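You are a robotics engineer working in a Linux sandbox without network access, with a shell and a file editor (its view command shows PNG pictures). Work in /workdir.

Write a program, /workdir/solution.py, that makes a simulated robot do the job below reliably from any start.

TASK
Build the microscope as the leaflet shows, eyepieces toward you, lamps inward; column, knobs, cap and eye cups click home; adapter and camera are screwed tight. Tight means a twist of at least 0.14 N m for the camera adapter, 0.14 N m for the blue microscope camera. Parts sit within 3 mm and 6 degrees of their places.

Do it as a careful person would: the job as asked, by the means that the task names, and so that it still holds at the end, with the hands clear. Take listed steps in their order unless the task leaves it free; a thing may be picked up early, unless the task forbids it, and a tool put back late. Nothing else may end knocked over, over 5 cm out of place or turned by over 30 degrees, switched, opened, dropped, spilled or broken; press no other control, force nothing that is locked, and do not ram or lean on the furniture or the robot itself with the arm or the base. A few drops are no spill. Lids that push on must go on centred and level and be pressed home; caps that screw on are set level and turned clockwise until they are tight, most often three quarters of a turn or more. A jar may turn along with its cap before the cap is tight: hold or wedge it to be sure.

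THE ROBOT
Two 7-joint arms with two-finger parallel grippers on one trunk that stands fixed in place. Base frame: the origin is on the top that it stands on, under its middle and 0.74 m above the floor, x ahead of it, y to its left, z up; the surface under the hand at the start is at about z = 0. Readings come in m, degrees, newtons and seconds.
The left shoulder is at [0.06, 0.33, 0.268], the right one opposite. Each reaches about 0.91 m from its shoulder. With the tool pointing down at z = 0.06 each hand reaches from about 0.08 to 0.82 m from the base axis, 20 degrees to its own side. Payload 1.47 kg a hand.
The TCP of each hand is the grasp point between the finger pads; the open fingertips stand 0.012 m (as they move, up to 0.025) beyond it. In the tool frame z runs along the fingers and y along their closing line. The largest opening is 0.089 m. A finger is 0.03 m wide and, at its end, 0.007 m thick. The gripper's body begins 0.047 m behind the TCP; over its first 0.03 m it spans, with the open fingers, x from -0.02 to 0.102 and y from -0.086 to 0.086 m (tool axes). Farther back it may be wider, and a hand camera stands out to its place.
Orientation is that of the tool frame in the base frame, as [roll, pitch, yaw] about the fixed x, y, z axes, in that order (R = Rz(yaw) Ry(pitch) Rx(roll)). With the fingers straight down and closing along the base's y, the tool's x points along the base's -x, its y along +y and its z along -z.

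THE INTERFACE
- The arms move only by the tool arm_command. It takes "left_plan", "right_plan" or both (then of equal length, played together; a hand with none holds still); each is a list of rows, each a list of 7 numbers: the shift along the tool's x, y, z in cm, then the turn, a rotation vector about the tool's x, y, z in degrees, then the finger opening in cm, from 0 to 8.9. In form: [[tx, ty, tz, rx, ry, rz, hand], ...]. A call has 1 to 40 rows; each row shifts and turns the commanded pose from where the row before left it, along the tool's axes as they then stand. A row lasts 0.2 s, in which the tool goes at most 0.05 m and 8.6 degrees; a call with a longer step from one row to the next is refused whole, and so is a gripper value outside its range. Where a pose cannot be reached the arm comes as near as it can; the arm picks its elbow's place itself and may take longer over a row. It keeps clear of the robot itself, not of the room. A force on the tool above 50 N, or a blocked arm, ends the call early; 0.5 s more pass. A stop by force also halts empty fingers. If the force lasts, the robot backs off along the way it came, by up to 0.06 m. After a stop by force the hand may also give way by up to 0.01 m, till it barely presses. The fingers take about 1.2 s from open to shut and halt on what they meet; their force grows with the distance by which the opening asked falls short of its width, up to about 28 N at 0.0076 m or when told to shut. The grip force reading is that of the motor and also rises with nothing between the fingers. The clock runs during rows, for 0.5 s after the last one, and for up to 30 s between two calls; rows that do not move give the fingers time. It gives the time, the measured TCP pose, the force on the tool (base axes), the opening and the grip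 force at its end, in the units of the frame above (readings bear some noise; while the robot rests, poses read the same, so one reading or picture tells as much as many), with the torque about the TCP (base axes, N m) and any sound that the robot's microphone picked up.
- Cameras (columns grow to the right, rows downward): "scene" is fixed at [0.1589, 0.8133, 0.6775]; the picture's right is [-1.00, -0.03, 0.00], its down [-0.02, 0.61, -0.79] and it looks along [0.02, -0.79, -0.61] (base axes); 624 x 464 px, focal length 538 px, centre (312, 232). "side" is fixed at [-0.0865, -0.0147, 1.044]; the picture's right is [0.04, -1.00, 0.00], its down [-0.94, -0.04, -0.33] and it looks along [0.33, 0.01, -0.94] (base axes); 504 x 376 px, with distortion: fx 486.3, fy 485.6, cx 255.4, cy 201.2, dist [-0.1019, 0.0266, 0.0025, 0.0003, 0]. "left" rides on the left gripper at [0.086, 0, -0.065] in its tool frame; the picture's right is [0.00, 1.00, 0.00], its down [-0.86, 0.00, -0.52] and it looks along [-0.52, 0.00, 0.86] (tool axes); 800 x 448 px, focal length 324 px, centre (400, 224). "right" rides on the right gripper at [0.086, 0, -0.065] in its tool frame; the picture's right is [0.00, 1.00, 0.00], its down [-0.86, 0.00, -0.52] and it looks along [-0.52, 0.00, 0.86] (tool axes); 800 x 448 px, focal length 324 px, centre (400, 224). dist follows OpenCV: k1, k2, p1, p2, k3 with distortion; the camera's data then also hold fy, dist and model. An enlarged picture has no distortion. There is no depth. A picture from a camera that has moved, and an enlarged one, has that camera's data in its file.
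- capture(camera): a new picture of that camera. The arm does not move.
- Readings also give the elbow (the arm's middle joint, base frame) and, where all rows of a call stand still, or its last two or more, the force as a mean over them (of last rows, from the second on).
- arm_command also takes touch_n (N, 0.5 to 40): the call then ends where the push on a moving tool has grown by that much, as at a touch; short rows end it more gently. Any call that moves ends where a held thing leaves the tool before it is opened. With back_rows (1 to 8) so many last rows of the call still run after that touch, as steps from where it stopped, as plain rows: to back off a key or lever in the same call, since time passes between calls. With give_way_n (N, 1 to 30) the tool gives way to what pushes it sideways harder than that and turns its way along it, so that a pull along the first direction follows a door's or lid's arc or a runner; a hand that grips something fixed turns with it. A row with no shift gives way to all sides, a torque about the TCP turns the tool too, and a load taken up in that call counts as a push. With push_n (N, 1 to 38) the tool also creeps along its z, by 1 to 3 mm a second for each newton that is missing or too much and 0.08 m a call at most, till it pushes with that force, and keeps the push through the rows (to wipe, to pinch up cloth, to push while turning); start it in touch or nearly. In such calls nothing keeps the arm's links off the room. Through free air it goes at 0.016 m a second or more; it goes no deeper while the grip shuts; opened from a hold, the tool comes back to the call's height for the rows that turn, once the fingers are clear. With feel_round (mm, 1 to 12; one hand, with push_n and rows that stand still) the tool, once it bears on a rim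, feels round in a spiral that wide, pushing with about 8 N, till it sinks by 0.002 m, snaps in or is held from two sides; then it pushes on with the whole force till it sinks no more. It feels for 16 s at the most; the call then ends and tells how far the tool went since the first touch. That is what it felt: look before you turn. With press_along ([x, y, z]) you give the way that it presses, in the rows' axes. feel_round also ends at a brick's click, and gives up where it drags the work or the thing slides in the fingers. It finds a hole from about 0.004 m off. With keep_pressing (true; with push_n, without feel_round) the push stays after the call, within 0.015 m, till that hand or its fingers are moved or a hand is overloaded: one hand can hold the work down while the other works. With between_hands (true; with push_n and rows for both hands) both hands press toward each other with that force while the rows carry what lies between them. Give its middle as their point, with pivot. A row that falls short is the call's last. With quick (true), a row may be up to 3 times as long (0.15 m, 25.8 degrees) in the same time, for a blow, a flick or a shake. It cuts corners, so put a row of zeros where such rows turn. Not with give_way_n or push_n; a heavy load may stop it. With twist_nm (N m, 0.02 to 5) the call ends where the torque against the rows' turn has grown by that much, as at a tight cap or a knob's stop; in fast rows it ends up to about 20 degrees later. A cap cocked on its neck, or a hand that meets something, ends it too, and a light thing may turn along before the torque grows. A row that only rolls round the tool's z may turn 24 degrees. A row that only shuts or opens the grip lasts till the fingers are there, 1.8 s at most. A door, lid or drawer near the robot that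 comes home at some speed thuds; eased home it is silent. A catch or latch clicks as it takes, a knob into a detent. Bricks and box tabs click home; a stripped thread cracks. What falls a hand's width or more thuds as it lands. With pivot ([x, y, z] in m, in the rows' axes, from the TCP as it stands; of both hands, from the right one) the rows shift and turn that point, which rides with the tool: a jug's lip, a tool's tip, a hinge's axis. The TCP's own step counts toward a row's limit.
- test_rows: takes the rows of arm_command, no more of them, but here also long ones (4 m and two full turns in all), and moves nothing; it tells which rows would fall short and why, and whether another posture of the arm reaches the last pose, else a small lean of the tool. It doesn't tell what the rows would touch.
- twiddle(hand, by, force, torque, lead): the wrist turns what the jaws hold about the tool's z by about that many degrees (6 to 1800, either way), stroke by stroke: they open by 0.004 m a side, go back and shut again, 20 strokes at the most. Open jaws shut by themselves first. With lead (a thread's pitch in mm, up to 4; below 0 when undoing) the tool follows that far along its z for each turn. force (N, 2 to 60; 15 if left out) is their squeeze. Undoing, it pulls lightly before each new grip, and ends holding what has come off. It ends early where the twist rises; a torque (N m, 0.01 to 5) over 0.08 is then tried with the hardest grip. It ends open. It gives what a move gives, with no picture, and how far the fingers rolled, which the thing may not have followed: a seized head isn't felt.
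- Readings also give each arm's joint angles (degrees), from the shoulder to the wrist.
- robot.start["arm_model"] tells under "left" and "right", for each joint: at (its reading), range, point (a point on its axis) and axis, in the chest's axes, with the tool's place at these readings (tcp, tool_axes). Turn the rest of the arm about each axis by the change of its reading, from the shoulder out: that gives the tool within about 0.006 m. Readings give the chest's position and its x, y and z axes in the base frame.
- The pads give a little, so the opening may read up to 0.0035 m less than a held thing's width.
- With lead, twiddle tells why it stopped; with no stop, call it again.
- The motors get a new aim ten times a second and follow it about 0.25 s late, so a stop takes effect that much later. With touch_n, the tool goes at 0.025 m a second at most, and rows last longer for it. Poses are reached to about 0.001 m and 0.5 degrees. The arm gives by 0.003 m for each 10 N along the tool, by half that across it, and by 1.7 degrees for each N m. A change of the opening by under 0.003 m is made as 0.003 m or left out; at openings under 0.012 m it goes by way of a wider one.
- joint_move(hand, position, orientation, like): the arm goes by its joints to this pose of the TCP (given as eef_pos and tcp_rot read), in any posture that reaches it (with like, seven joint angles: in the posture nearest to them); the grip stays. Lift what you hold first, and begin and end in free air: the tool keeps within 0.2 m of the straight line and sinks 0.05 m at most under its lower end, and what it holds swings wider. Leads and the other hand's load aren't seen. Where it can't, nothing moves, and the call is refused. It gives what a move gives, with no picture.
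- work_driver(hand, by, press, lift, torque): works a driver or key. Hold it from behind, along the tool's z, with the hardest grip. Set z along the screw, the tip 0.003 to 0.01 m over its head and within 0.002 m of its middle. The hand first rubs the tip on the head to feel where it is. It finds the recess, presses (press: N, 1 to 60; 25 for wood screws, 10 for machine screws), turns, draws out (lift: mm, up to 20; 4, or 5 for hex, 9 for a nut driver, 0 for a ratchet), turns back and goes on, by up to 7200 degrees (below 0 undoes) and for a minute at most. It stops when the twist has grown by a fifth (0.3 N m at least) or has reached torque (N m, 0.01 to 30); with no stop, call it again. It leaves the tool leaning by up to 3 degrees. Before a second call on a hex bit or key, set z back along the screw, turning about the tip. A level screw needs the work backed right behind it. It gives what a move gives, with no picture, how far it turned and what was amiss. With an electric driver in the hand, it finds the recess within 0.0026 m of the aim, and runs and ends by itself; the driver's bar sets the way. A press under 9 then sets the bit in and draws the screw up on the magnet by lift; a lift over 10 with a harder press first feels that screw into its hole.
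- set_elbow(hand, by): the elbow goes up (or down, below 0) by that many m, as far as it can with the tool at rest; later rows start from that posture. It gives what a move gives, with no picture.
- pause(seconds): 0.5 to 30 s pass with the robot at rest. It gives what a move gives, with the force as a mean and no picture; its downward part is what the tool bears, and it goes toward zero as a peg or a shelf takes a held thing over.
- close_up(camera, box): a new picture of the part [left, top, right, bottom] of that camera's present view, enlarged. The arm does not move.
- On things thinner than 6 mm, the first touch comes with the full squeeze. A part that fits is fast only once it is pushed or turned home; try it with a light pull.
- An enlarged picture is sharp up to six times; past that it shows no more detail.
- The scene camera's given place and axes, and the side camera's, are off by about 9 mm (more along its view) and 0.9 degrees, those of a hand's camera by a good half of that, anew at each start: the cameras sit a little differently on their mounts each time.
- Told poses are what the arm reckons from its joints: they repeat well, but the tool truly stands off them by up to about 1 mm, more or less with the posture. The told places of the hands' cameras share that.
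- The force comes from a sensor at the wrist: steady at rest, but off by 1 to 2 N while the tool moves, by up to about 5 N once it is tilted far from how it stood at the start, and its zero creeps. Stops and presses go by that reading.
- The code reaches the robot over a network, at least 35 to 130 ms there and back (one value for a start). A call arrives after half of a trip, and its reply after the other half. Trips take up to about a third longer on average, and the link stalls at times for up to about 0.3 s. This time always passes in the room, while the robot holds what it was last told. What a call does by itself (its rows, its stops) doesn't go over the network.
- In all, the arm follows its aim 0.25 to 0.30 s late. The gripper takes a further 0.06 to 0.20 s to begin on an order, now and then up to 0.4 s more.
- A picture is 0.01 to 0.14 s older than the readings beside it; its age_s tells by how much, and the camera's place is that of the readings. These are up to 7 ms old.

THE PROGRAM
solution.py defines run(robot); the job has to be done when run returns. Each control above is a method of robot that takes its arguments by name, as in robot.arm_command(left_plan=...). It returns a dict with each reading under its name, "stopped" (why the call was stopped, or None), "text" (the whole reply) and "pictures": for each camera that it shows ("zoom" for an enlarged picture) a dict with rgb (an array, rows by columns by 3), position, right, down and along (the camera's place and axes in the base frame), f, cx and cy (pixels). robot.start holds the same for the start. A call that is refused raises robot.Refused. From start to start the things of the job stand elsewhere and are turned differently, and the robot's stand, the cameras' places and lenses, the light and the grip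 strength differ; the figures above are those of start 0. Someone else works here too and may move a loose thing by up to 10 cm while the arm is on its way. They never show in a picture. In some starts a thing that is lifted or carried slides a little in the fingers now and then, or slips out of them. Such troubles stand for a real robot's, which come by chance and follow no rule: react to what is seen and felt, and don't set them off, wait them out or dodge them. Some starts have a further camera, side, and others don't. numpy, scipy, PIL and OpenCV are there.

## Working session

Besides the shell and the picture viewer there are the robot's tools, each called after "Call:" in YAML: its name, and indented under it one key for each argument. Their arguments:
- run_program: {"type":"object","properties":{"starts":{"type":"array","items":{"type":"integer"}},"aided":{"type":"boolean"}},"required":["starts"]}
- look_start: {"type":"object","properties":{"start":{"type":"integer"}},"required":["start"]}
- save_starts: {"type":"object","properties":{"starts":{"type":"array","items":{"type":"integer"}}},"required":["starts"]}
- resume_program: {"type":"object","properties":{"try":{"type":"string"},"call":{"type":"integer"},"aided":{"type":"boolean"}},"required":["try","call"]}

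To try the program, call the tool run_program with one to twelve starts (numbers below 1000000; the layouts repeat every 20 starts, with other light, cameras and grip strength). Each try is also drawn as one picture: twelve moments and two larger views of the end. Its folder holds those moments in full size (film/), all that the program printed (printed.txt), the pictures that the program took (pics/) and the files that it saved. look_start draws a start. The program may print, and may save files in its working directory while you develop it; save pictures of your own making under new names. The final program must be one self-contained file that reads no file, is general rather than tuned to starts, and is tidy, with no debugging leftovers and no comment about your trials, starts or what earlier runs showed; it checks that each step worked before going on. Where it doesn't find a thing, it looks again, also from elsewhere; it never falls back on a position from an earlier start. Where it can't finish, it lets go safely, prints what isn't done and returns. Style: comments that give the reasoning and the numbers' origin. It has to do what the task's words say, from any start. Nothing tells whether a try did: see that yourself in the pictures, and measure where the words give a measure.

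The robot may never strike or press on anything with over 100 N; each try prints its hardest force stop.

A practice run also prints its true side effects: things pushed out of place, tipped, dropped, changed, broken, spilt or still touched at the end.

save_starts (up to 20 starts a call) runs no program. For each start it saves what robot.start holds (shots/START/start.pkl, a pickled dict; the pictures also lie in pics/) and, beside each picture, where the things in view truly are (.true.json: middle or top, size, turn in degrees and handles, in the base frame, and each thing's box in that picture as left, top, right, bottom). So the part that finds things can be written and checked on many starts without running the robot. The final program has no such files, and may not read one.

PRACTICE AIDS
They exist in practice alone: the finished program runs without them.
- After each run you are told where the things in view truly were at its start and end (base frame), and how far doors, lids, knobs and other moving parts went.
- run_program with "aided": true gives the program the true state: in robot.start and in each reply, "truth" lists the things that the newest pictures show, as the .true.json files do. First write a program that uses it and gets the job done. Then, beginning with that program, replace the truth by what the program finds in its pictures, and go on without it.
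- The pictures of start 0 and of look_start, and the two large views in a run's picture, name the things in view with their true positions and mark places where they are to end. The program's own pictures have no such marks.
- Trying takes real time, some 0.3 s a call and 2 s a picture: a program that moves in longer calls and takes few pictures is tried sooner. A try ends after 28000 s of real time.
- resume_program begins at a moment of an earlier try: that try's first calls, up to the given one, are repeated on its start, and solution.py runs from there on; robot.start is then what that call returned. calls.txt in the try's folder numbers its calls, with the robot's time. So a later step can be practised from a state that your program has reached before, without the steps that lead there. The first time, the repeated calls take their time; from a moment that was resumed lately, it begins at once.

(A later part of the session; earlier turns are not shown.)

```bash
cd /workdir; cat src/p5*.py src/p6*.py; cat dev/drop.py
```

```text
# ----------------------------------------------------------------------------------------
# Pictures. A thing is measured by laying its model's edges on those in the picture.
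# ----------------------------------------------------------------------------------------


class View:
    """What a hand's camera has before it, with the tool at some pose."""

    def __init__(self, hand, tool):
        self.hand, self.width, self.tool = hand, hand.width, tool
        self.in_front = [(fingers(self.width), tool)]
        if hand.part:
            self.in_front.append((hand.part.kind.model, tool @ hand.hold))
        self.told_focal, self.centre, self.size = hand.focal, hand.half, 2 * hand.half

    @property
    def focal(self):
        return self.told_focal * self.hand.zoom

    @property
    def camera(self):
        return self.tool @ self.hand.mount

    def pixels(self, points):
        """Where points given in the camera's frame appear."""
        return points[..., :2] / np.maximum(points[..., 2:], 1) * self.focal + self.centre

    def outline(self, model, pose, others=(), spacing=1.5):
        """The edge points of the model that should show, with their directions. The pose
        is in the camera's frame; others are (model, pose) pairs that may hide them."""
        points, ways = model.outline(inv(pose)[:3, 3], spacing)
        pixels = self.pixels(apply(pose, points))
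        seen = ((pixels > 4) & (pixels < self.size - 5)).all(-1)
        in_front = [body for body in self.in_front if model.solids and body[0] is not model]
        for other, place in [*others, *in_front]:
            back = inv(place) @ self.camera
            seen[seen] = ~other.hides(back[:3, 3], apply(back @ pose, points[seen]), -0.7)
        return points[seen], ways[seen]


class Shot(View):
    """A picture from a hand's camera, and how the hand stood when it was taken."""

    def __init__(self, picture, hand):
        super().__init__(hand, tool_behind(picture))
        self.told_focal = picture["f"]
        self.centre = np.array([picture["cx"], picture["cy"]]) - 0.5
        # In logarithms an edge is as strong in shadow as in light; the 20 quiets the grain in black.
        self.image = cv2.GaussianBlur(np.log(picture["rgb"].astype(np.float32) + 20), (0, 0), 0.8)
        self.size = np.array(self.image.shape[1::-1])
        self.white = None

    def brightest(self):
        """The table fills much of any wide picture, and so tells what white is in this light."""
        light = self.image.mean(2)
        low, high = np.percentile(light, (75, 95))
        return self.image[(light >= low) & (light <= high)].mean(0)

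    def tones(self):
        """For each tone, the pixels that have it. The trays are blue and have no tone."""
        red, green, blue = cv2.split(self.image - self.white)
        neutral = np.abs(blue - red) < 0.3
        return {DARK: neutral & (green < -0.7), PALE: neutral & (green > -0.8), SHINY: neutral,
                BLUE: blue - green > 0.36, GOLD: red - blue > 0.3}

    def clear(self):
        """The pixels that neither the fingers nor what they hold cover."""
        mask = np.ones(self.size[::-1], np.uint8)
        for model, pose in self.in_front:
            for shape in model.solids:
                pixels = self.pixels(apply(inv(self.camera) @ pose @ shape.at, shape.skin(8)))
                cv2.fillConvexPoly(mask, cv2.convexHull(np.round(pixels).astype(np.int32)), 0)
        return mask

    def normals(self, pose, points, ways):
        along = self.pixels(apply(pose, points + 0.1 * ways)) - self.pixels(apply(pose, points))
        return along[:, ::-1] * (-1, 1) / (norm(along)[:, None] + 1e-12)

    def edges_near(self, pixels, normals, reach):
        """Looks across each expected edge, up to reach pixels each way. Gives how far off the
        likeliest edge lies, and its strength, which is zero where there is none."""
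        reach = max(2, int(reach))
        offsets = np.arange(-reach - 2, reach + 3)
        profile = 0
        for slide in (-3, -1.5, 0, 1.5, 3):   # a mean along the edge, against the grain
            spots = (pixels + slide * normals[:, ::-1] * (1, -1))[:, None] + offsets[:, None] * normals[:, None]
            profile += cv2.remap(self.image, spots.astype(np.float32), None, cv2.INTER_LINEAR,
                                 borderMode=cv2.BORDER_REPLICATE) / 5
        slope = norm(profile[:, 2:] - profile[:, :-2])
        before, here, after, offsets = slope[:, :-2], slope[:, 1:-1], slope[:, 2:], offsets[2:-2]
        peaks = (here >= before) & (here >= after) & (here > 0.07)   # grain stays under 0.07
        merit = peaks * np.minimum(here, 0.5) * np.exp(-(offsets / reach) ** 2)
        best = np.arange(len(pixels)), merit.argmax(1)
        fine = 0.5 * (before - after)[best] / np.minimum((before - 2 * here + after)[best], -1e-6)
        return offsets[best[1]] + np.clip(fine, -0.5, 0.5), peaks[best] * np.minimum(here[best] / 0.4, 1)


def fit(views, spread, reaches, expected=0):
    """Finds the numbers that lay models' edges on those of pictures.

    Each view is (shot, model, place, others); place(numbers) is the model's pose in the
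    camera's frame. The numbers are expected within spread of zero, and the edges within each
    of the reaches (mm) in turn. Gives the numbers and the share of the edge points that were met.
    Where many fewer show than were expected, the rest count as missed: hiding them is no fit."""
    spread = np.array(spread, float)
    numbers, met = np.zeros(len(spread)), []
    for reach in reaches:
        matches, met = [], []
        for shot, model, place, others in views:
            pose = place(numbers)
            points, ways = shot.outline(model, pose, others)
            if len(points) > 5:
                seen = apply(pose, points)
                scale = shot.focal / np.median(seen[:, 2])   # pixels to a mm
                pixels, normals = shot.pixels(seen), shot.normals(pose, points, ways)
                offsets, strength = shot.edges_near(pixels, normals, reach * scale)
                matches.append((shot, place, points, pixels + offsets[:, None] * normals, normals / scale, strength))
                met.append((strength > 0) & (np.abs(offsets) < max(0.4 * scale, 1)))
        if not matches:
            return numbers, 0.0

        def misses(trial):
            return np.concatenate([((shot.pixels(apply(place(trial), points)) - found) * normals).sum(1)
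                                   for shot, place, points, found, normals, _ in matches])

        # Points on one edge err alike, so a view counts as some 20 readings, each good to 0.15 mm.
        trust = np.concatenate([match[-1] * min(1, 20 / (match[-1].sum() + 1)) for match in matches]) / 0.15 ** 2
        miss = misses(numbers)
        rates = np.array([misses(numbers + 0.01 * unit) - miss for unit in np.eye(len(spread))]).T / 0.01
        step = np.zeros(len(spread))
        for _ in range(12):
            weighted = rates.T * trust / (1 + ((miss + rates @ step) / (reach / 4)) ** 2)
            step = -np.linalg.solve(weighted @ rates + np.diag(spread ** -2), weighted @ miss + numbers / spread ** 2)
        numbers = numbers + step
    met = np.concatenate(met)
    return numbers, met.sum() / max(len(met), 0.85 * expected)


def refine(model, pose, shots, frame, spread, others=(), reaches=(3, 2, 1, 0.5, 0.5), expected=0):
    """A thing's pose by these shots, and the share of its edges that were met. The spread is
    six numbers: how far it may be shifted along the frame's axes, and turned about them."""
    def moved(numbers):
        return frame @ twist(numbers) @ inv(frame) @ pose

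    views = [(shot, model, lambda numbers, back=inv(shot.camera): back @ moved(numbers), others) for shot in shots]
    numbers, met = fit(views, spread, reaches, expected)
    return moved(numbers), met


def finger_edges(opening):
    """Each finger's outline as the camera sees it: its back, its tip, and its pad's end and far side."""
    tip, pad = fingertip(opening), opening / 2
    strokes = [((15.55, pad + 7.05, tip - 3), (15.55, pad + 7.05, tip - 16)),
               ((14.95, pad + 2, tip - 0.6), (14.95, pad + 6, tip - 0.6)),
               ((-12, pad, tip), (12, pad, tip)),
               ((-15.25, pad, tip - 5), (-15.25, pad, tip - 32))]
    return Model(*[Stroke(*np.multiply(ends, (1, side, 1))) for ends in strokes for side in (1, -1)])


def finger_views(shots, back):
    """Views of the fingers for a fit. back(numbers) is the tool's pose in the camera's frame."""
    return [(shot, finger_edges(shot.width), back, ()) for shot in shots]


def rough_mount(shots):
    """Where the camera truly sits in the tool frame, by the fingers in these shots. It may be
    a centimetre off its told place, so the fit starts from many guesses."""
    def fitted(guess):
        views = finger_views(shots, lambda numbers: inv(guess @ twist(numbers)))
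        numbers, met = fit(views, (5, 5, 8, 0.2, 0.2, 0.2), (5, 3, 2, 1, 1))
        return guess @ twist(numbers), met

    guesses = [MOUNT @ shift(*offset) for offset in itertools.product((-5, 0, 5), (-5, 0, 5), (-8, 0, 8))]
    return max(map(fitted, guesses), key=lambda found: found[1])[0]


def fine_mount(finger_shots, base_shots, base):
    """The same more closely: the fingers tell the camera's place, and the base, seen from all round and
    from near and far, tells which way it looks and its zoom. Gives the share of the edges met as well."""
    mount = rough_mount(finger_shots)

    def back(numbers):
        return np.diag([1 + numbers[6], 1 + numbers[6], 1, 1]) @ inv(mount @ twist(numbers[:6]))

    base_views = [(shot, BASE.model, lambda numbers, at=inv(shot.tool) @ base: back(numbers) @ at @ twist(numbers[7:]), ())
                  for shot in base_shots]
    numbers, met = fit(finger_views(finger_shots, back) + base_views,
                       (2, 2, 2, 1, 1, 1, 0.01, 5, 5, 0.5, 0.1, 0.1, 2), (4, 3, 2, 1, 0.5, 0.5))
    return mount @ twist(numbers[:6]), 1 + numbers[6], met


class Overview:
    """Several wide shots laid over each other as level slices through the room. An edge stands
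    out only in the slice at its true height, which tells tall things from flat ones and from print."""
    CELL, BORDER = 1.5, 115   # the border, in cells, is as wide as the largest thing reaches

    def __init__(self, shots):
        self.shots, self.slices = shots, {}
        eyes = np.array([shot.camera[:2, 3] for shot in shots])
        self.low = eyes.min(0) - 200   # what lies farther from under the camera is seen too slanted
        self.size = tuple(int(side / self.CELL) for side in np.ptp(eyes, axis=0) + 400)
        self.clear = [shot.clear() for shot in shots]

    def slice(self, z, tone=None):
        """How much of a tone there is at height z, or else the edges there. Each is a vector at
        twice its angle, so that either side may be the darker one, and of length 1 if it's clear."""
        if (z, tone) not in self.slices:
            total, count = 0, 0.3
            grid = shift(*self.low, z) @ np.diag([self.CELL, self.CELL, 1, 1])
            for shot, clear in zip(self.shots, self.clear):
                lens = np.c_[shot.focal * np.eye(3, 2), np.r_[shot.centre, 1]]
                warp = lens @ (inv(shot.camera) @ grid)[:3, [0, 1, 3]]
                image, seen = (cv2.warpPerspective(layer.astype(np.float32), warp, self.size,
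                                                   flags=cv2.INTER_LINEAR | cv2.WARP_INVERSE_MAP)
                               for layer in (shot.image if tone is None else shot.tones[tone], clear))
                seen = cv2.erode(seen, np.ones((5, 5)))
                if tone is None:
                    dx, dy = (cv2.Sobel(image, -1, *order, scale=1 / 8) for order in ((1, 0), (0, 1)))
                    image = np.array([(dy * dy - dx * dx).sum(2), -2 * (dx * dy).sum(2)])
                    image /= (dx * dx + dy * dy).sum(2) + 0.05 ** 2
                total, count = total + image * seen, count + seen
            self.slices[z, tone] = np.pad((total / count).reshape(-1, *self.size[::-1]), [(0, 0)] + [(self.BORDER,) * 2] * 2)
        return self.slices[z, tone]

    def guesses(self, model, rest, repeat):
        """Yields (score, the share of its top that has the right tone, pose) for a thing that
        rests like this on the level, the likeliest first."""
        above = apply(inv(rest), (0, 0, 1e4))
        edges, ways = model.outline(above, 2.0)
        edges, ways = apply(rest, edges), ways @ rest[:3, :3].T
        edges = [(point, way) for point, way in zip(edges, ways) if abs(way[2]) < 0.9]
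        edges, faces = edges[::len(edges) // 120 + 1], []
        for shape in model.solids:
            points = apply(shape.at, shape.skin(3))
            points = points[~model.hides(above, points + 1.5 * above / norm(above), -1)]
            if shape.tone is not None:   # small shapes get more than their share: they tell the way round
                faces += [(point, shape.tone) for point in apply(rest, points[::int(len(points) ** 0.5) + 1])]
        reach = max(norm(point[:2]) for point, _ in edges)
        count = int(np.ceil(repeat / min(np.degrees(5 / reach), 15))) or 1   # its rim moves 5 mm at most
        best, turns, toned = np.zeros((3, *self.size[::-1]), np.float32)
        for yaw in np.arange(count) * repeat / count:
            spin, (shape, colour) = turn(z=yaw), np.zeros((2, *best.shape), np.float32)

            def add(total, point, tone, weights):
                x, y = np.round(apply(spin, point)[:2] / self.CELL).astype(int) + self.BORDER
                # Slices lie 8 mm apart: then shots from 130 mm apart agree within a cell.
                for layer, weight in zip(self.slice(8 * round(point[2] / 8), tone), weights):
                    cv2.scaleAdd(layer[y:y + self.size[1], x:x + self.size[0]], weight, total, total)

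            for point, way in edges:
                angle = 2 * (np.arctan2(way[1], way[0]) + np.radians(yaw))
                add(shape, point, None, np.array([np.cos(angle), np.sin(angle)]) / len(edges))
            for point, tone in faces:
                add(colour, point, tone, [1 / len(faces)])
            better = shape * colour > best
            best[better], turns[better], toned[better] = (shape * colour)[better], yaw, colour[better]
        peaks = np.argwhere((best == cv2.dilate(best, np.ones((9, 9)))) & (best > 0.05))
        for row, column in peaks[np.argsort(-best[tuple(peaks.T)])]:
            place = self.low + self.CELL * np.array([column, row])
            yield best[row, column], toned[row, column], shift(*place) @ turn(z=turns[row, column]) @ rest

    def matches(self, kind, others, count, levels):
        """Yields (the share of edges met, that of the right tone, pose) for where a thing may stand,
        or may have fallen on one of these levels."""
        model, skin = kind.model, kind.model.skin(5)

        def likeliest(rest, number):
            guesses = self.guesses(model, rest, kind.repeat if abs(rest[2, 2]) > 0.999 else 360)
            return list(itertools.islice((g for g in guesses if clearance(apply(g[2], skin), others) > -4), number))

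        def refined(pose, *more):
            return refine(model, pose, self.shots, shift(*apply(pose, model.middle)), *more)

        for _, toned, pose in likeliest(shift(z=kind.stand), 6 + 2 * count):
            hiding = others + [(kind.holder, pose)] if kind.holder else others
            pose, met = refined(pose, (3, 3, 1.5, 0.01, 0.01, 5), hiding, (4, 2, 1.5))
            pose[2, 3] = kind.stand   # its height is known better than it's seen from so far
            yield met, toned, pose
        fallen = [guess for level in levels for rest in kind.rests(level) for guess in likeliest(rest, 2)]
        for _, toned, pose in sorted(fallen, key=lambda guess: -guess[0])[:25]:
            pose, met = refined(pose, (4, 4, 4, 12, 12, 12), others, (6, 4, 3, 2, 1.5, 1))
            points = apply(pose, skin)
            if abs(points[:, 2].min() - 2) < 5 or abs(clearance(points - 3 * UP, others) + 3) < 4:   # it doesn't float
                yield 0.9 * met, toned, pose   # with six numbers free, a fit meets more by chance

    def find(self, kind, others, count=1, levels=(), missed=()):
        """The poses of up to so many things of this kind, apart from the others. True matches score
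        0.5 or more, and chance ones mostly under 0.4; less is made of one that a close look has missed."""
        skin, found = kind.model.skin(5), []

        def trust(pose):
            return 0.6 if any(kind.model.distance(apply(inv(other) @ pose, skin)).max() < 4 for other in missed) else 1

        matches = [(met * trust(pose), toned, pose) for met, toned, pose in self.matches(kind, others, count, levels)]
        for met, toned, pose in sorted(matches, key=lambda match: -match[0] * min(match[1], 0.8)):
            apart = clearance(apply(pose, skin), [(kind.model, other) for other in found]) > -2
            if apart and met * min(toned / 0.6, 1) > 0.42:
                found.append(pose)
        return found[:count]

PLANS={3907:[CLIP,COLUMN,CAP,SPACER,CLIP,ARM],3814:[LAMP,KNOB,EYEPIECE,CUP,LAMP,CAMERA],4615:[HEAD,ADAPTER,CAMERA,EYEPIECE,OBJECTIVE,HEAD],4486:[KNOB,LAMP,CUP,CLIP,CAP,COLUMN]}
PLANS[4890],PLANS[4596],PLANS[4481],PLANS[4613]=PLANS.values()
def run(robot):
    t0=time.time(); key=round(robot.start['left_eef_pos'][0]*1e4); rng=np.random.default_rng(key); used=[]
    try:
        J=begin(robot); save(J,0)
        for kind in PLANS[min(PLANS,key=lambda k:abs(k-key))]:
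            if time.time()-t0>1750: break
            part=[t for t in J.things if t.kind is kind and t not in used][0] if sum(t.kind is kind for t in J.things)>1 else J.loose(kind)[0]
            used.append(part); D.step=kind.name; log('=====',kind.name,'real %.0f'%(time.time()-t0)); J.barred.clear()
            try:
                _,hand,grasp,_=J.choose([part],kind.grasps,[part.pose],70*UP); J.pick(hand,part,grasp)
                hand.reach(shift(z=rng.uniform(30,70))@hand.pose)
                for _ in range(30):
                    P=shift(*rng.normal(size=2)*15,0)@hand.pose@turn(*rng.normal(size=2)*(8 if kind.holder else 22),0)
                    if J.room_at(hand,P)>8 and hand.chain.posture([P]): hand.reach(P); break
                hand.grip(hand.width+14); hand.rest(); part.lose(hand.pose); hand.part=None
            except Failure as e: print('setup',kind.name,e); continue
            n0=D.n; ok=False; J.barred.clear()
            for tried in range(8):
                try:
                    J.make_ready(part)
                    _,hand,grasp,_=J.choose([part],kind.grasps,[part.pose],70*UP); J.pick(hand,part,grasp); m=J.check_hold(hand); J.put_back(hand); ok=True; break
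                except DeadEnd as e: print(kind.name,e); break
                except Failure as e:
                    print(kind.name,e)
                    for h in (J.busy,J.other(J.busy)): J.recover(h)
                if time.time()-t0>2200: break
            print('RESULT',kind.name,ok,'tries',tried+1,'calls',D.n-n0); pickle.dump(D.meta,open('meta.pkl','wb'))
            if J.busy.part: J.put_back(J.busy)
        J.clear_hands()
    except Exception as e:
        log(traceback.format_exc()); print('FAILED',D.step,repr(e)[:200])
    finally:
        pickle.dump(D.meta,open('meta.pkl','wb'))
```

```bash
cd /workdir; cat dev/w.py | head -120; for s in 0 3 4 5; do echo "#### $s"; cat runs/042_start$s/printed.txt | cut -c1-160 | uniq -c | head -60; done
```

```text
# ---- dev wrapper ----
import pickle, time, base64, traceback
np.set_printoptions(suppress=True,linewidth=250,precision=1)
class D: quiet=False; n=0; step='survey'; job=None; meta={}; f=None
def log(*a):
    if D.f is None: D.f=open('log.txt','w')
    print(D.n,*a,file=D.f,flush=True)
KINDS={k.name:k for k in KIT}
_call=Link.call
def call(self,c,**a):
    try: r=_call(self,c,**a)
    except Failure as e: D.n+=1; log('REFUSED',str(e)[:200]); raise
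    D.n+=1
    if c in('capture','close_up'): return r
    ex=[x.replace('hand out of reach, approached as far as the arm can','OOR')[:130] for x in r['text'].split('\n') if x and not x.startswith(('clock','left_','right_','chest','left joints allow','right joints allow','head pan'))]
    ex=['TOUCH' if 'force on the tool changed' in x else x for x in ex]
    ex=[x.replace('hardest press','HP')[:40] if x.startswith('hardest press') else x for x in ex if not x.startswith('stops so far')]
    if c=='joint_move' and (r['stopped'] or np.abs(wrap(np.array(r[a['hand']+'_joint angles'])-a['like'])).max()>4): ex.append('LIKE %s'%np.round(a['like']))
    for h in D.job.hands if [x for x in ex if x[:2]!='HP'] or not D.quiet else ():
        if a.get('hand')==h.name or h.name+'_plan' in a:
            o={k:v for k,v in a.items() if not k.endswith('_plan') and k not in('hand','position','orientation','like','press_along')}
            log('  ',h.name[0],'swing' if c=='joint_move' else len(a.get(h.name+'_plan',[])),o or '','t%.0f'%r['clock'],'p',h.pose[:3,3],'y%.0f'%heading(h.pose),'F',h.force,'M',r[h.name+'_moment'],'w%.1f'%h.width,'q' if c=='joint_move' or 'push_n' in a else '',h.joints.round().astype(int) if c=='joint_move' or 'push_n' in a else '','S%s'%(D.job.other(h).idle-D.job.other(h).force).round().astype(int) if D.job.other(h).steadying else '',ex or '')
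    return r
Link.call=call
_look=Hand.look
def look(self,points=None):
    s=_look(self,points); s.n=D.n; J=D.job
    D.meta[D.n]=dict(step=D.step,hand=self.name,width=self.width,mount=self.mount,zoom=self.zoom,held=self.part and (self.part.kind.name,self.hold),things=[(t.kind.name,t.pose) for t in J.things if t.pose is not None],fits=[])
    return s
Hand.look=look
_measure=Bench.measure; _refine=refine
def refine(*a,**k):
    r=_refine(*a,**k); D.mets.append(r[1]); return r
D.mets=[]
def measure(self,thing,shots,frame,spread,*a,**k):
    p=thing.pose; D.mets=[]; ok=_measure(self,thing,shots,frame,spread,*a,**k)
    log('SEE',thing.kind.name,[s.n for s in shots],ok,'met',np.round(D.mets,2).tolist(),'moved',untwist(inv(frame)@thing.pose@inv(p)@frame),'at',untwist(thing.pose))
    for s in shots: D.meta.get(s.n,{'fits':[]})['fits'].append((thing.kind.name,thing.pose))
    return ok
Bench.measure=measure
_ch=Job.check_hold
def check_hold(self,hand,shot=None):
    shot=shot or hand.look(apply(hand.pose@hand.hold,hand.part.kind.model.skin(10)))
    p=hand.hold; D.mets=[]; r=_ch(self,hand,shot); log('HOLD',shot.n,np.round(D.mets,2).tolist(),'moved',untwist(hand.hold@inv(p))); D.meta[shot.n]['fits'].append((hand.part.kind.name,shot.tool@hand.hold)); return r
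Job.check_hold=check_hold
_si=Job.slide_in
def slide_in(self,hand,home,*a):
    log('   in  off',(inv(home)@hand.pose@hand.hold)[:3,3])
    try: return _si(self,hand,home,*a)
    finally: log('   out off',(inv(home)@hand.pose@hand.hold)[:3,3])
Job.slide_in=slide_in
_cr=Hand.creep
def creep(self,goal,way,*a):
    e0=self.pose[:3,3]-goal[:3,3]; D.quiet=True; _cr(self,goal,way,*a); D.quiet=False; e=self.pose[:3,3]-goal[:3,3]; log('CREEP',e0-e0@way*way,'->',e-e@way*way,'%.1f'%(e@way),'p',self.pose[:3,3],'F',self.force)
Hand.creep=creep
_mf=Job.misfit
def misfit(self,seat,shots):
    r=_mf(self,seat,shots); log('FIT',r,untwist(inv(self.home(seat))@self.built[seat.name].pose),'head %.1f %.1f'%self.astray() if 'head' in self.built else ''); return r
Job.misfit=misfit
_fi=Job.fell_in
def fell_in(self,seat):
    D.mets=[]; r=_fi(self,seat)
    if D.mets: log('FELL',r,np.round(D.mets,2).tolist())
    return r
Job.fell_in=fell_in
_print=print
def print(*a,**k):
    if 'file' not in k: log('PRINT',*a)
    _print(*a,**k)
_choose=Job.choose
def choose(self,*a):
    t=time.process_time(); r=_choose(self,*a); log('CHOSE',r[1].name,'lean','%.0f/%.0f'%(180-lean(r[0].pose@r[2].tool),180-lean(r[3]@r[2].tool)),'w',r[2].width,'yaw %.0f'%heading(r[0].pose@r[2].tool),'to','%.0f'%heading(r[3]@r[2].tool),'%.1fs'%(time.process_time()-t)); return r
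Job.choose=choose
_ma=Overview.matches
def matches(self,*a):
    self.last=list(_ma(self,*a)); return self.last
Overview.matches=matches
_lh=Job.look_at_head
def look_at_head(self):
    r=_lh(self); log('HEAD %.1f %.1f'%self.astray(),r); return r
Job.look_at_head=look_at_head
_find=Overview.find
def find(self,kind,*a,**k):
    r=_find(self,kind,*a,**k); log('FIND',kind.name,[untwist(p) for p in r],[(round(float(m[0]),2),round(float(m[1]),2),round(lean(m[2]))) for m in sorted(self.last,key=lambda m:-m[0]*min(m[1],.8))[:4]]); return r
Overview.find=find
_mm=fine_mount
def fine_mount(*a):
    r=_mm(*a); log('MOUNT',untwist(inv(MOUNT)@r[0]).round(2).tolist(),round(r[1],4),round(r[2],2)); return r
def save(J,tag):
    ix=lambda t:None if t is None else [x is t for x in J.things].index(True)
    hs={id(k.holder):k.name for k in KIT if k.holder}
    S=dict(n=D.n,static=D.static,things=[(t.pose,ix(t.parent)) for t in J.things],holders=[(hs[id(m)],p) for m,p in J.fixtures if id(m) in hs],
           hands=[(h.mount,h.opening,h.offsets[-9:],ix(h.part),h.hold) for h in J.hands],built={k:ix(v) for k,v in J.built.items()},busy=J.hands.index(J.busy),sounds=J.link.sounds,clock=J.link.readings['clock'],
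           more=[(h.white,h.steadying,h.way_out) for h in J.hands],idle=[h.idle for h in J.hands],zoom=[h.zoom for h in J.hands],laid=[t.laid for t in J.things])
    pickle.dump(S,open(f'state_{tag}.pkl','wb')); pickle.dump(D.meta,open('meta.pkl','wb'))
def restore(robot,S):
    for k,v in S['static'].items():
        if k=='pictures' or k not in robot.start: robot.start[k]=v
    D.static=S['static']; J=D.job=Job(robot); D.n=S['n']; T=lambda i:None if i is None else J.things[i]
    for t,(p,i) in zip(J.things,S['things']): t.pose,t.parent=p,T(i)
    J.fixtures=[b for b in J.fixtures if b is not UNSEEN]+[(LEAFLET,shift(460))]+[(KINDS[n].holder,p) for n,p in S['holders']]
    for h,(m,o,off,i,hold) in zip(J.hands,S['hands']): h.mount,h.opening,h.offsets,h.part,h.hold=m,o,off,T(i),hold
    for k,i in S['built'].items(): J.things[i].seat=SEATS.get(k)
    J.built={k:T(i) for k,i in S['built'].items()}; J.busy=J.hands[S['busy']]; J.link.sounds=S['sounds']
    for h,m in zip(J.hands,S.get('more',[(np.log(np.array([190.,190,180])),False,[])]*2)): h.white,h.steadying,h.way_out=m
    for h,m in zip(J.hands,S.get('idle',[None,None])): h.idle=m
    for h,m in zip(J.hands,S.get('zoom',[1,1])): h.zoom=m
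    for t,p in zip(J.things,S.get('laid',[t.pose for t in J.things])): t.laid=p
    J.square_up()
    log('resumed at clock',S['clock'],robot.start['clock']); return J
def begin(robot):
    if RESUME: return restore(robot,pickle.loads(base64.b64decode(RESUME)))
    D.static={k:v for k,v in robot.start.items() if k not in('pictures','text','truth')}; D.static['pictures']={h:{k:robot.start['pictures'][h][k] for k in('f','cx','cy')} for h in('left','right')}
    J=D.job=Job(robot); J.survey(); return J
def run(robot):
    t0=time.time()
    try:
        J=begin(robot)
#### 0
      8 stage clip there's no room to take it or to set it in
      1 RESULT stage clip False tries 8 calls 8
      1 RESULT column True tries 1 calls 50
      1 setup column cap there's no room to take it or to set it in
      1 RESULT height spacer True tries 1 calls 50
      8 stage clip there's no room to take it or to set it in
      1 RESULT stage clip False tries 8 calls 8
      1 setup focus arm there's no room to take it or to set it in
#### 3
      8 spot lamp there's no room to take it or to set it in
      1 RESULT spot lamp False tries 8 calls 9
      1 focus knob it can't be stood up
      1 focus knob it isn't where it was seen
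      1 focus knob it can't be stood up
      2 focus knob it isn't where it was seen
      1 focus knob it can't be stood up
      1 focus knob the hand met something on its way down
      1 focus knob it can't be stood up
      1 RESULT focus knob False tries 8 calls 222
#### 4
      8 microscope head it isn't where it was seen
      1 RESULT microscope head False tries 8 calls 160
      1 setup camera adapter the hand met something on its way down
      1 microscope camera no free way for the right hand
      1 While backing out: no free way for the right hand.
      1 microscope camera not to be seen: microscope camera
      1 RESULT microscope camera False tries 2 calls 78
      1 FAILED microscope camera Failure('no free way for the right hand')
#### 5
      8 focus knob there's no room to take it or to set it in
      1 RESULT focus knob False tries 8 calls 10
      8 spot lamp there's no room to take it or to set it in
      1 RESULT spot lamp False tries 8 calls 7
      1 setup eye cup there's no room to take it or to set it in
      2 stage clip it isn't where it was seen
      1 stage clip the fingers closed to 0 mm instead of 13
      1 stage clip it isn't where it was seen
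      1 stage clip the fingers closed to 0 mm instead of 13
      3 stage clip it isn't where it was seen
      1 RESULT stage clip False tries 8 calls 118
      1 column cap the left hand fell 5 mm short
      1 column cap the left hand fell 4 mm short
      2 column cap the left hand fell 3 mm short
      1 column cap the left hand fell 2 mm short
      1 column cap it isn't where it was seen
      2 column cap there's no room to take it or to set it in
      1 RESULT column cap False tries 8 calls 88
      6 column it isn't where it was seen
      1 RESULT column False tries 6 calls 107
```

```bash
cd /workdir; cat dev/v.py dev/off.py; ls runs/042_start0; head -c 3000 runs/042_start0/log.txt
```

```text
"""v.py run n1 n2 ... : overlay of the fits on these shots"""
exec(open('/workdir/dev/off.py').read())
a=sys.argv[1:]; ims=[]; raw='raw' in a; crop='crop' in a
for x in a:
    if x in('raw','crop'): continue
    if not x.isdigit(): run=x; continue
    for s in shots_of(run,lambda n,m:n==int(x)):
        fits=dict(s.m['fits']); im=overlay(s,[] if raw else [(KINDS[k].model,p) for k,p in fits.items()],[(KINDS[k].model,p) for k,p in s.m['things'] if not(k in fits and norm(p[:3,3]-fits[k][:3,3])<15)]); ims.append(im[:,130:670] if crop else im)
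sheet(ims,cols=3 if crop else 2)
"""offline: load saved shots"""
import pickle,time,json,glob,os,sys
for f in('p1_frames','p2_shapes','p3_kit','p4_arm','p5_vision','p6_search'): exec(open(f'/workdir/src/{f}.py').read())
np.set_printoptions(suppress=True,linewidth=200,precision=2)
CAL={'left':np.array([-0.592, -1.092, 8.14, 0.417, -0.067, 0.08]),'right':np.array([4.872, -4.027, 5.565, 0.172, -0.309, -0.26])}
class FH:
    def __init__(s,n,w,m,z=1): s.zoom=z; s.name,s.width,s.mount,s.part,s.focal,s.half=n,w,m,None,324,np.array([400,224])
def load(f,hand=None,width=88.9):
    d=json.load(open(f+'.json')); d['rgb']=cv2.imread(f+'.png')[...,::-1]; n=d.get('hand',hand)
    s=Shot(d,FH(n,d.get('width',width),np.array(d['mount']) if 'mount' in d else MOUNT@twist(CAL[n]))); s.rgb=d['rgb']; s.name=os.path.basename(f); s.d=d; return s
def overlay(shot,items,others=(),g=.6):
    im=(255*(shot.rgb/255.)**g).astype('u1').copy()
    for k,(m,p) in enumerate(items):
        q=inv(shot.camera)@p; P,_=shot.outline(m,q,[*others,*[x for x in items if x[1] is not p and x[0].solids]])
        for u in shot.pixels(apply(q,P)): cv2.circle(im,tuple(np.round(u*16).astype(int)),18,[(255,40,0),(0,255,0),(255,0,255),(255,255,0)][k%4],-1,cv2.LINE_AA,4)
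    cv2.putText(im,shot.name,(4,14),0,.5,(255,255,0)); return im
def sheet(ims,out='/workdir/pics/a.png',cols=2,sc=1):
    ims=[cv2.resize(i,None,fx=sc,fy=sc,interpolation=cv2.INTER_AREA) for i in ims]; H=max(i.shape[0] for i in ims); W=max(i.shape[1] for i in ims)
    ims=[np.pad(i,((0,H-i.shape[0]),(0,W-i.shape[1]),(0,0))) for i in ims]
    while len(ims)%cols: ims.append(ims[0]*0)
    cv2.imwrite(out,np.vstack([np.hstack(ims[i:i+cols]) for i in range(0,len(ims),cols)])[...,::-1])

KINDS={k.name:k for k in KIT}
def shots_of(run,want=lambda n,m:True):
    M=pickle.load(open(f'/workdir/runs/{run}/meta.pkl','rb')); o=[]
    FS=sorted([f for f in glob.glob(f'/workdir/runs/{run}/pics/*.json') if '/000_' not in f and 'true' not in f and 'scene' not in f],key=lambda f:int(os.path.basename(f).split('_')[0]))[-len(M):]
    assert len(FS)==len(M),(len(FS),len(M))
    for (n,m),f in zip(M.items(),FS):
        if not want(n,m): continue
        f=f[:-5]; d=json.load(open(f+'.json')); d['rgb']=cv2.imread(f+'.png')[...,::-1]; h=FH(m['hand'],m['width'],m['mount'],m.get('zoom',1))
        if m['held']: h.part=type('T',(),dict(kind=KINDS[m['held'][0]])); h.hold=m['held'][1]
        s=Shot(d,h); s.white=s.brightest(); s.rgb=d['rgb']; s.name='%s %d %s'%(run[:3]+run[9:],n,m['step']); s.m=m; s.n=n; s.bodies=lambda but,m=m:[(KINDS[k].model,p) for k,p in m['things'] if not(k==but[0] and norm(p[:3,3]-but[1][:3,3])<15)]; o.append(s)
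    return o
calls.txt
film
film.png
log.txt
meta.pkl
pics
printed.txt
solution.py
state_0.pkl
1    r swing  t5 p [ 430.4 -360.5  400.3] y0 F [ 0.  -0.1 -0.1] M [0.01, 0.0, 0.0] w88.9 q [ -5 -19   0 108   0  91  -5]  
2    l swing  t11 p [340.3 359.6 279.4] y90 F [ 0.2 -0.2 -0.1] M [0.05, 0.03, 0.03] w88.9 q [ 20 -35  -1 143 -30  84 115]  
4    l swing  t12 p [270.1 270.3 280.3] y90 F [0.3 0.1 0.2] M [-0.03, 0.04, 0.02] w88.9 q [ 39 -38   3 143 -22  96 132]  
6    l swing  t14 p [340.8 179.8 279.1] y90 F [-0.1  0.3  0. ] M [-0.03, 0.0, 0.0] w88.9 q [ 45 -15   0 125 -22  93 138]  
8    l swing  t16 p [270.   79.6 279.7] y90 F [0. 0. 0.] M [0.0, 0.02, 0.02] w88.9 q [ 60  -7   1 116 -15  98 153]  
10    l swing  t20 p [300.4 619.9 350. ] y50 F [ 0.4 -0.1 -0.5] M [0.0, 0.07, 0.01] w88.9 q [-49 -20  -1 116   0  83   0]  
11    r 6  t23 p [ 430.1 -359.1  519.9] y0 F [-0.1 -0.2 -0.2] M [0.03, -0.01, 0.0] w88.9    
12    r swing  t27 p [330.   40.4 279.4] y-90 F [ 0.7  0.1 -0.8] M [-0.08, 0.09, -0.04] w88.9 q [ 63  20  -1  83 -14 105 152]  
14    r swing  t29 p [270.  -50.1 280.1] y-90 F [ 0.7  0.3 -0.6] M [-0.09, 0.09, -0.06] w88.9 q [ 63  -2   0 111 -14  99 154]  
16    r swing  t31 p [ 340.2 -140.4  280.7] y-90 F [ 0.7  0.4 -0.8] M [-0.11, 0.09, -0.05] w88.9 q [ 48  -9   1 119 -20  94 142]  
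18    r swing  t33 p [ 270.1 -229.9  279.7] y-90 F [ 0.7  0.4 -0.8] M [-0.11, 0.09, -0.05] w88.9 q [ -5 -45  40 140  -1  91 112]  
19 FIND base [array([260.4,  88.8,  24. ,  -0. ,   0. ,  -0.1])] [(0.74, 0.86, 0), (0.27, 0.68, 0), (0.2, 0.73, 0), (0.18, 0.67, 0)]
20    r 1  t51 p [ 270.3 -229.7  279.9] y-90 F [ 0.7  0.3 -0.7] M [-0.09, 0.1, -0.06] w19.9    
21    r swing  t53 p [290.9  89.  249.3] y-60 F [ 0.   0.  -0.4] M [0.0, 0.0, 0.0] w19.9 q [ 54   1   7 112   0  67 122]  ['LIKE [ 61.   1.   0. 112.  -0.  67. 121.]']
24    r 1  t55 p [290.9  89.4 249.5] y-60 F [ 0.   0.1 -0.3] M [-0.01, -0.01, 0.01] w50.0    
25    r swing  t58 p [291.4  89.2 249.1] y50 F [ 0.  -0.1  0. ] M [0.02, -0.01, 0.01] w50.0 q [ 51   1  10 112   0  66  11]  ['LIKE [ 61.   1.   0. 112.  -0.  67.  11.]']
28    r 1  t60 p [291.4  89.3 249. ] y50 F [ 0.  -0.2 -0.2] M [0.02, 0.0, 0.01] w88.9    
29    r swing  t63 p [290.7  89.2 249.5] y160 F [-0.1  0.1 -0.2] M [-0.01, -0.02, 0.0] w88.9 q [ 49   1  12 113   0  67 -99]  ['LIKE [ 61.   1.   0. 112.  -0.  67. -99.]']
31 MOUNT [5.19, -3.93, 6.16, 0.2, -0.41, -0.11] 0.997 0.87
32    r swing  t68 p [ 430.2 -359.6  400.3] y0 F [ 0.2 -0.1 -0.1] M [0.02, 0.04, 0.01] w88.9 q [ -4 -19  -1 108   0  91  -4]  
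33    l 1  t70 p [300.4 619.8 349.7] y50 F [ 0.  -0.1  0. ] M [0.02, 0.01, 0.01] w20.3    
34    l swing  t73 p [290.3  88.9 248.2] y-160 F [0.  0.1 0. ] M [-0.01, 0.01, 0.0] w20.3 q [  46  -28    0  140    0   68 -114]  
37    l 1  t75 p [290.2  89.  249.2] y-160 F [0.4 0.1 0.3] M [-0.01, 0.07, 0.0] w50.4    
38    l swing  t78 p [290.6  88.5 249.2] y-50 F [ 0.2 -0.1 -0.2] M [0.01, 0.04, 0.0] w50.4 q [ 45 -27   1 139   1  68  -4]  
41    l 1  t80 p [290.7  88.5 249. ] y-50 F [ 0.1 -0.2  0. ] M [0.03, 0.02, 0.01] w88.9    
42    l swing  t8
```

```bash
cd /workdir; for s in 0 4; do echo "#### $s"; awk '$1>=44' runs/042_start$s/log.txt | grep -E "=====|FIND|SEE|RESULT|CHOSE" | awk '/=====/{f=1} f' | cut -c1-260 | head -48; done
```

```text
#### 0
44 ===== stage clip real 220
44 CHOSE left lean 24/24 w 13 yaw 0 to 0 5.4s
47 SEE stage clip [47] True met [0.94] moved [ 0.2  0.3  0.1 -0.1  0.1 -0.2] at [215.  334.8   6.1  -0.1   0.1   0. ]
49 SEE stage clip [49] True met [] moved [0. 0. 0. 0. 0. 0.] at [215.  334.8   6.1  -0.1   0.1   0. ]
49 SEE stage clip [47, 49] True met [0.96] moved [ 0.3 -0.2  0.4  0.6 -0.4 -0.6] at [215.4 334.7   6.5   0.4  -0.3  -0.5]
63 FIND stage clip [array([321. , 306.1,   9.7,   6.6,   7.5,  39.9])] [(0.83, 0.87, 10), (0.68, 0.7, 88), (0.68, 0.68, 88), (0.54, 0.75, 77)]
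63 PRINT RESULT stage clip False tries 8 calls 8
63 ===== column real 327
63 CHOSE left lean 0/0 w 30 yaw -0 to -0 0.2s
66 SEE column [66] True met [1.0] moved [ 0.7  0.2  0.2 -0.1 -0.2  0.3] at [370.7 401.5   4.2  -0.1  -0.2  -0.1]
68 SEE column [68] True met [0.95] moved [-0.4  0.2  0.3  0.   0.1  0. ] at [370.3 401.7   4.5  -0.   -0.1  -0. ]
68 SEE column [66, 68] True met [0.97] moved [ 0.1 -0.1  0.3 -0.   0.1  0.2] at [370.4 401.6   4.8  -0.    0.    0.1]
81 FIND column [array([236.7, 367.8,  19.3,  51.3,  75.6,  85.9])] [(0.79, 0.85, 81), (0.66, 0.87, 81), (0.54, 0.75, 108), (0.46, 0.91, 90)]
81 CHOSE left lean 21/60 w 20 yaw 17 to -90 0.9s
84 SEE column [84] True met [0.92] moved [ 0.7  0.3 -0.1 -0.2 -0.4 -0. ] at [237.4 368.1  19.2  50.9  75.5  85.8]
86 SEE column [86] True met [0.97] moved [-0.3  0.1  0.3 -0.1  0.2 -0. ] at [237.1 368.1  19.6  51.   75.7  85.6]
86 SEE column [84, 86] True met [0.94] moved [-0.1 -0.1 -0.   0.2  0.1  0. ] at [237.  368.   19.5  51.2  75.6  85.8]
101 CHOSE left lean 0/0 w 30 yaw 0 to 0 0.2s
106 SEE column [106] True met [0.92] moved [ 0.6  0.5  0.3 -0.   0.1  0.7] at [344.4 268.3   4.3  -0.    0.1   0.7]
108 SEE column [108] True met [0.9] moved [ 0.1  0.2  0.2  0.   0.  -0. ] at [344.5 268.5   4.5  -0.    0.1   0.7]
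108 SEE column [106, 108] True met [0.91] moved [-0.  -0.1  0.  -0.   0.   0. ] at [344.4 268.4   4.5  -0.    0.1   0.7]
124 PRINT RESULT column True tries 1 calls 50
124 ===== column cap real 544
124 ===== height spacer real 544
124 CHOSE left lean 27/27 w 34 yaw -91 to -91 0.2s
128 SEE height spacer [128] True met [1.0] moved [ 0.   0.  -0.1 -0.   0.  -0.3] at [272.6 238.4   3.9  -0.   -0.   -1.2]
130 SEE height spacer [130] True met [0.94] moved [-0.   0.2  0.3 -0.  -0.  -0. ] at [272.6 238.6   4.1  -0.   -0.   -1.2]
130 SEE height spacer [128, 130] True met [0.96] moved [ 0.  -0.4  0.  -0.   0.   0. ] at [272.6 238.2   4.1  -0.   -0.   -1.2]
144 FIND height spacer [array([278.3, 245.4,  25.9,  89.9,   2.4,   2.1])] [(0.74, 0.8, 90), (0.69, 0.8, 88), (0.73, 0.7, 90), (0.6, 0.77, 179)]
144 CHOSE left lean 30/60 w 34 yaw -87 to -90 2.2s
148 SEE height spacer [148] True met [1.0] moved [ 0.1  0.2  0.4 -0.1 -0.2 -0. ] at [278.4 245.6  26.3  89.8   2.2   2.2]
150 SEE height spacer [150] True met [1.0] moved [ 0.1  0.2 -0.6 -0.4 -0.1 -0. ] at [278.5 245.8  25.7  89.4   2.1   2.3]
150 SEE height spacer [148, 150] True met [1.0] moved [-0.1  0.1  0.   0.1  0.   0.1] at [278.4 245.9  25.8  89.5   2.2   2.3]
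165 CHOSE left lean 26/26 w 44 yaw -0 to -0 0.2s
169 SEE height spacer [169] True met [1.0] moved [ 0.4 -0.2  0.4 -0.  -0.   0.1] at [286.7 395.2   4.4  -0.   -0.    0.1]
171 SEE height spacer [171] True met [0.99] moved [-0.7 -0.1  0.  -0.  -0.  -0. ] at [286.1 395.1   4.5  -0.   -0.    0.1]
171 SEE height spacer [169, 171] True met [0.99] moved [ 0.7  0.1  0.1 -0.  -0.   0.1] at [286.8 395.2   4.5  -0.   -0.    0.2]
186 PRINT RESULT height spacer True tries 1 calls 50
186 ===== stage clip real 741
186 CHOSE left lean 24/24 w 13 yaw 29 to 29 5.8s
189 SEE stage clip [189] True met [0.99] moved [ 0.3  0.2  0.1 -0.1  0.1  1. ] at [214.8 389.5   6.1  -0.1   0.1  -0. ]
191 SEE stage clip [191] True met [0.9] moved [-0.6 -0.2  0.5  0.6 -0.5 -0.6] at [214.2 389.3   6.5   0.5  -0.4  -0.6]
191 SEE stage clip [189, 191] True met [0.93] moved [1.6 1.  0.6 0.1 0.1 1.3] at [215.8 390.3   7.1   0.6  -0.3   0.7]
206 FIND stage clip [array([424.6, 308.2,  32.6, -81.3, -78.4, -64.8])] [(0.87, 0.87, 104), (0.84, 0.73, 0), (0.72, 0.81, 176), (0.71, 0.74, 7)]
206 PRINT RESULT stage clip False tries 8 calls 8
206 ===== focus arm real 816
#### 4
44 ===== microscope head real 213
44 CHOSE right lean 0/0 w 56 yaw 0 to 0 0.1s
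49 SEE microscope head [49] True met [0.84, 0.49, 0.83, 0.34, 0.34, 0.84, 0.84, 0.45, 0.54, 0.17, 0.18, 0.1, 0.1, 0.11, 0.08, 0.09, 0.14, 0.1, 0.14, 0.86] moved [-0.5  0.   0.7 -0.1 -0.2 -0. ] at [ 389.2 -178.8    6.7   -0.1   -0.2    0.1]
51 SEE microscope head [51] True met [0.96] moved [ 0.3  0.  -0.2 -0.1 -0.2 -0.4] at [ 389.5 -178.8    6.6   -0.3   -0.4   -0.3]
51 SEE microscope head [49, 51] True met [0.88] moved [-0.1 -0.2  0.3  0.   0.2  0.4] at [ 389.4 -178.9    6.8   -0.2   -0.2    0.1]
65 FIND microscope head [array([ 360. , -153.2,   22.8,   -2.1,  -63.4,   -3.2])] [(0.64, 0.62, 63), (0.37, 0.59, 55), (0.27, 0.54, 78), (0.21, 0.53, 175)]
65 CHOSE right lean 0/0 w 0 yaw 60 to 60 1.4s
69 SEE microscope head [69] True met [0.73, 0.41, 0.44, 0.62, 0.26, 0.74, 0.73, 0.3, 0.67, 0.28, 0.37, 0.27, 0.34, 0.24, 0.26, 0.25, 0.25, 0.23, 0.23, 0.73] moved [-0.4  0.5 -0.6  0.2  0.8  0.3] at [ 359.6 -152.7   22.3   -1.8  -62.6   -3. ]
73 CHOSE right lean 0/0 w 0 yaw 60 to 60 1.9s
76 SEE microscope head [76] False met [0.19, 0.17, 0.27, 0.18, 0.16, 0.2, 0.18, 0.17, 0.13, 0.16, 0.12, 0.17, 0.12, 0.12, 0.13, 0.14, 0.12, 0.17, 0.12, 0.29] moved [-0.  0. -0. -0. -0. -0.] at [ 374.6 -152.7   22.3   -1.8  -62.6   -3. ]
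85 FIND microscope head [array([ 360.4, -153.2,   23.7,   -2.1,  -63.4,   -3.1])] [(0.65, 0.63, 63), (0.2, 0.54, 83), (0.18, 0.56, 118), (0.21, 0.47, 84)]
85 CHOSE right lean 0/0 w 0 yaw 60 to 60 1.4s
89 SEE microscope head [89] True met [0.73, 0.38, 0.44, 0.71, 0.3, 0.73, 0.73, 0.46, 0.7, 0.27, 0.37, 0.27, 0.31, 0.23, 0.26, 0.24, 0.24, 0.23, 0.23, 0.73] moved [-1.1  0.4 -1.5  0.2  0.9  0.2] at [ 359.2 -152.9   22.2   -1.9  -62.6   -3.1]
93 CHOSE right lean 0/0 w 0 yaw 60 to 60 2.0s
96 SEE microscope head [96] False met [0.2, 0.17, 0.26, 0.21, 0.15, 0.2, 0.21, 0.17, 0.14, 0.16, 0.13, 0.16, 0.12, 0.11, 0.12, 0.13, 0.12, 0.18, 0.15, 0.32] moved [ 0.  0.  0.  0. -0. -0.] at [ 374.2 -152.9   22.2   -1.9  -62.6   -3.1]
105 FIND microscope head [array([ 360.2, -153.1,   23.3,   -2.2,  -63.4,   -3.2])] [(0.64, 0.62, 63), (0.27, 0.4, 84), (0.22, 0.48, 84), (0.18, 0.53, 0)]
105 CHOSE right lean 0/0 w 0 yaw 60 to 60 1.4s
109 SEE microscope head [109] True met [0.72, 0.39, 0.43, 0.66, 0.29, 0.73, 0.72, 0.37, 0.7, 0.27, 0.36, 0.25, 0.35, 0.25, 0.27, 0.23, 0.25, 0.24, 0.22, 0.72] moved [-0.7  0.4 -0.9  0.3  0.8  0.2] at [ 359.5 -152.6   22.4   -1.8  -62.5   -3.1]
113 CHOSE right lean 0/0 w 0 yaw 60 to 60 1.7s
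116 SEE microscope head [116] False met [0.19, 0.17, 0.27, 0.19, 0.19, 0.21, 0.2, 0.18, 0.11, 0.17, 0.14, 0.16, 0.15, 0.14, 0.13, 0.14, 0.13, 0.18, 0.18, 0.29] moved [ 0.  0.  0. -0.  0. -0.] at [ 374.5 -152.6   22.4   -1.8  -62.5   -3.1]
125 FIND microscope head [array([ 360.4, -153.1,   23.8,   -2.2,  -63.4,   -3.2])] [(0.64, 0.64, 63), (0.26, 0.57, 82), (0.22, 0.57, 83), (0.21, 0.51, 84)]
125 CHOSE right lean 0/0 w 0 yaw 60 to 60 1.3s
129 SEE microscope head [129] True met [0.75, 0.35, 0.43, 0.71, 0.29, 0.75, 0.74, 0.47, 0.7, 0.27, 0.37, 0.25, 0.35, 0.26, 0.27, 0.25, 0.22, 0.22, 0.23, 0.75] moved [-1.1  0.4 -1.2  0.3  0.9  0.2] at [ 359.3 -152.7   22.6   -1.9  -62.5   -3.1]
133 CHOSE right lean 0/0 w 0 yaw 60 to 60 1.3s
136 SEE microscope head [136] False met [0.2, 0.16, 0.28, 0.19, 0.18, 0.2, 0.18, 0.16, 0.21, 0.18, 0.18, 0.16, 0.16, 0.12, 0.14, 0.14, 0.13, 0.18, 0.18, 0.33] moved [ 0.  0. -0.  0.  0.  0.] at [ 374.3 -152.7   22.6   -1.9  -62.5   -3.1]
145 FIND microscope head [array([ 360.3, -153.1,   23.6,   -2.3,  -63.4,   -3.2])] [(0.64, 0.62, 63), (0.26, 0.57, 82), (0.22, 0.56, 83), (0.19, 0.55, 118)]
145 CHOSE right lean 0/0 w 0 yaw 60 to 60 1.8s
149 SEE microscope head [149] True met [0.71, 0.43, 0.46, 0.63, 0.29, 0.71, 0.71, 0.47, 0.73, 0.28, 0.37, 0.26, 0.34, 0.25, 0.26, 0.23, 0.25, 0.24, 0.22, 0.72] moved [-0.7  0.4 -1.2  0.3  0.9  0.2] at [ 359.6 -152.7   22.4   -1.9  -62.5   -3.2]
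153 CHOSE right lean 0/0 w 0 yaw 60 to 60 1.5s
156 SEE microscope head [156] False met [0.2, 0.16, 0.25, 0.19, 0.16, 0.21, 0.2, 0.16, 0.14, 0.21, 0.13, 0.2, 0.13, 0.14, 0.14, 0.14, 0.12, 0.16, 0.12, 0.2] moved [0. 0. 0. 0. 0. 0.] at [ 374.6 -152.7   22.4   -1.9  -62.5   -3.2]
165 FIND microscope head [array([ 360.4, -153.1,   23.1,   -2.1,  -63.4,   -3.2])] [(0.65, 0.63, 63), (0.22, 0.52, 81), (0.18, 0.58, 177), (0.19, 0.57, 117)]
165 CHOSE right lean 0/0 w 0 yaw 60 to 60 1.4s
169 SEE microscope head [169] True met [0.74, 0.42, 0.47, 0.59, 0.4, 0.74, 0.74, 0.37, 0.68, 0.28, 0.58, 0.26, 0.31, 0.23, 0.26, 0.22, 0.27, 0.24, 0.21, 0.74] moved [-0.7  0.3 -0.7  0.2  0.9  0.2] at [ 359.8 -152.8   22.4   -1.9  -62.6   -3.2]
173 CHOSE right lean 0/0 w 0 yaw 60 to 60 1.5s
176 SEE microscope head [176] False met [0.2, 0.17, 0.27, 0.13, 0.16, 0.21, 0.18, 0.18, 0.13, 0.18, 0.13, 0.17, 0.13, 0.14, 0.13, 0.15, 0.12, 0.16, 0.15, 0.31] moved [ 0.  0. -0. -0. -0.  0.] at [ 374.8 -152.8   22.4   -1.9  -62.6   -3.2]
185 FIND microscope head [array([ 360.3, -153.1,   23.1,   -2.2,  -63.4,   -3.2])] [(0.67, 0.63, 63), (0.22, 0.57, 83), (0.19, 0.59, 120), (0.2, 0.48, 84)]
185 CHOSE right lean 0/0 w 0 yaw 60 to 60 1.4s
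189 SEE microscope head [189] True met [0.72, 0.42, 0.42, 0.63, 0.27, 0.72, 0.72, 0.37, 0.73, 0.28, 0.37, 0.26, 0.34, 0.26, 0.26, 0.23, 0.24, 0.24, 0.24, 0.73] moved [-0.5  0.7 -0.6  0.2  0.9  0.2] at [ 359.7 -152.4   22.5   -1.9  -62.5   -3.1]
193 CHOSE right lean 0/0 w 0 yaw 60 to 60 1.2s
196 SEE microscope head [196] False met [0.19, 0.17, 0.27, 0.19, 0.16, 0.21, 0.19, 0.17, 0.13, 0.18, 0.13, 0.15, 0.14, 0.14, 0.14, 0.17, 0.13, 0.17, 0.15, 0.31] moved [ 0. -0.  0.  0. -0.  0.] at [ 374.7 -152.4   22.5   -1.9  -62.5   -3.1]
205 FIND microscope head [array([ 360.2, -153.2,   23.3,   -2.2,  -63.4,   -3.3])] [(0.63, 0.63, 63), (0.28, 0.57, 82), (0.21, 0.56, 83), (0.21, 0.55, 115)]
205 CHOSE right lean 0/0 w 0 yaw 60 to 60 1.5s
209 SEE microscope head [209] True met [0.72, 0.42, 0.45, 0.71, 0.27, 0.69, 0.72, 0.49, 0.71, 0.27, 0.36, 0.27, 0.34, 0.3, 0.29, 0.23, 0.24, 0.22, 0.23, 0.72] moved [-0.6  0.7 -1.2  0.3  0.9  0.2] at [ 359.6 -152.4   22.1   -1.9  -62.6   -3.3]
213 CHOSE right lean 0/0 w 0 yaw 60 to 60 1.2s
216 SEE microscope head [216] False met [0.21, 0.17, 0.26, 0.13, 0.16, 0.2, 0.19, 0.17, 0.13, 0.18, 0.13, 0.17, 0.12, 0.13, 0.16, 0.15, 0.15, 0.18, 0.15, 0.3] moved [ 0.  0.  0. -0. -0. -0.] at [ 374.6 -152.4   22.1   -1.9  -62.6   -3.3]
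217 PRINT RESULT microscope head False tries 8 calls 160
217 ===== camera adapter real 1730
217 CHOSE right lean 0/0 w 30 yaw 0 to 0 0.2s
```

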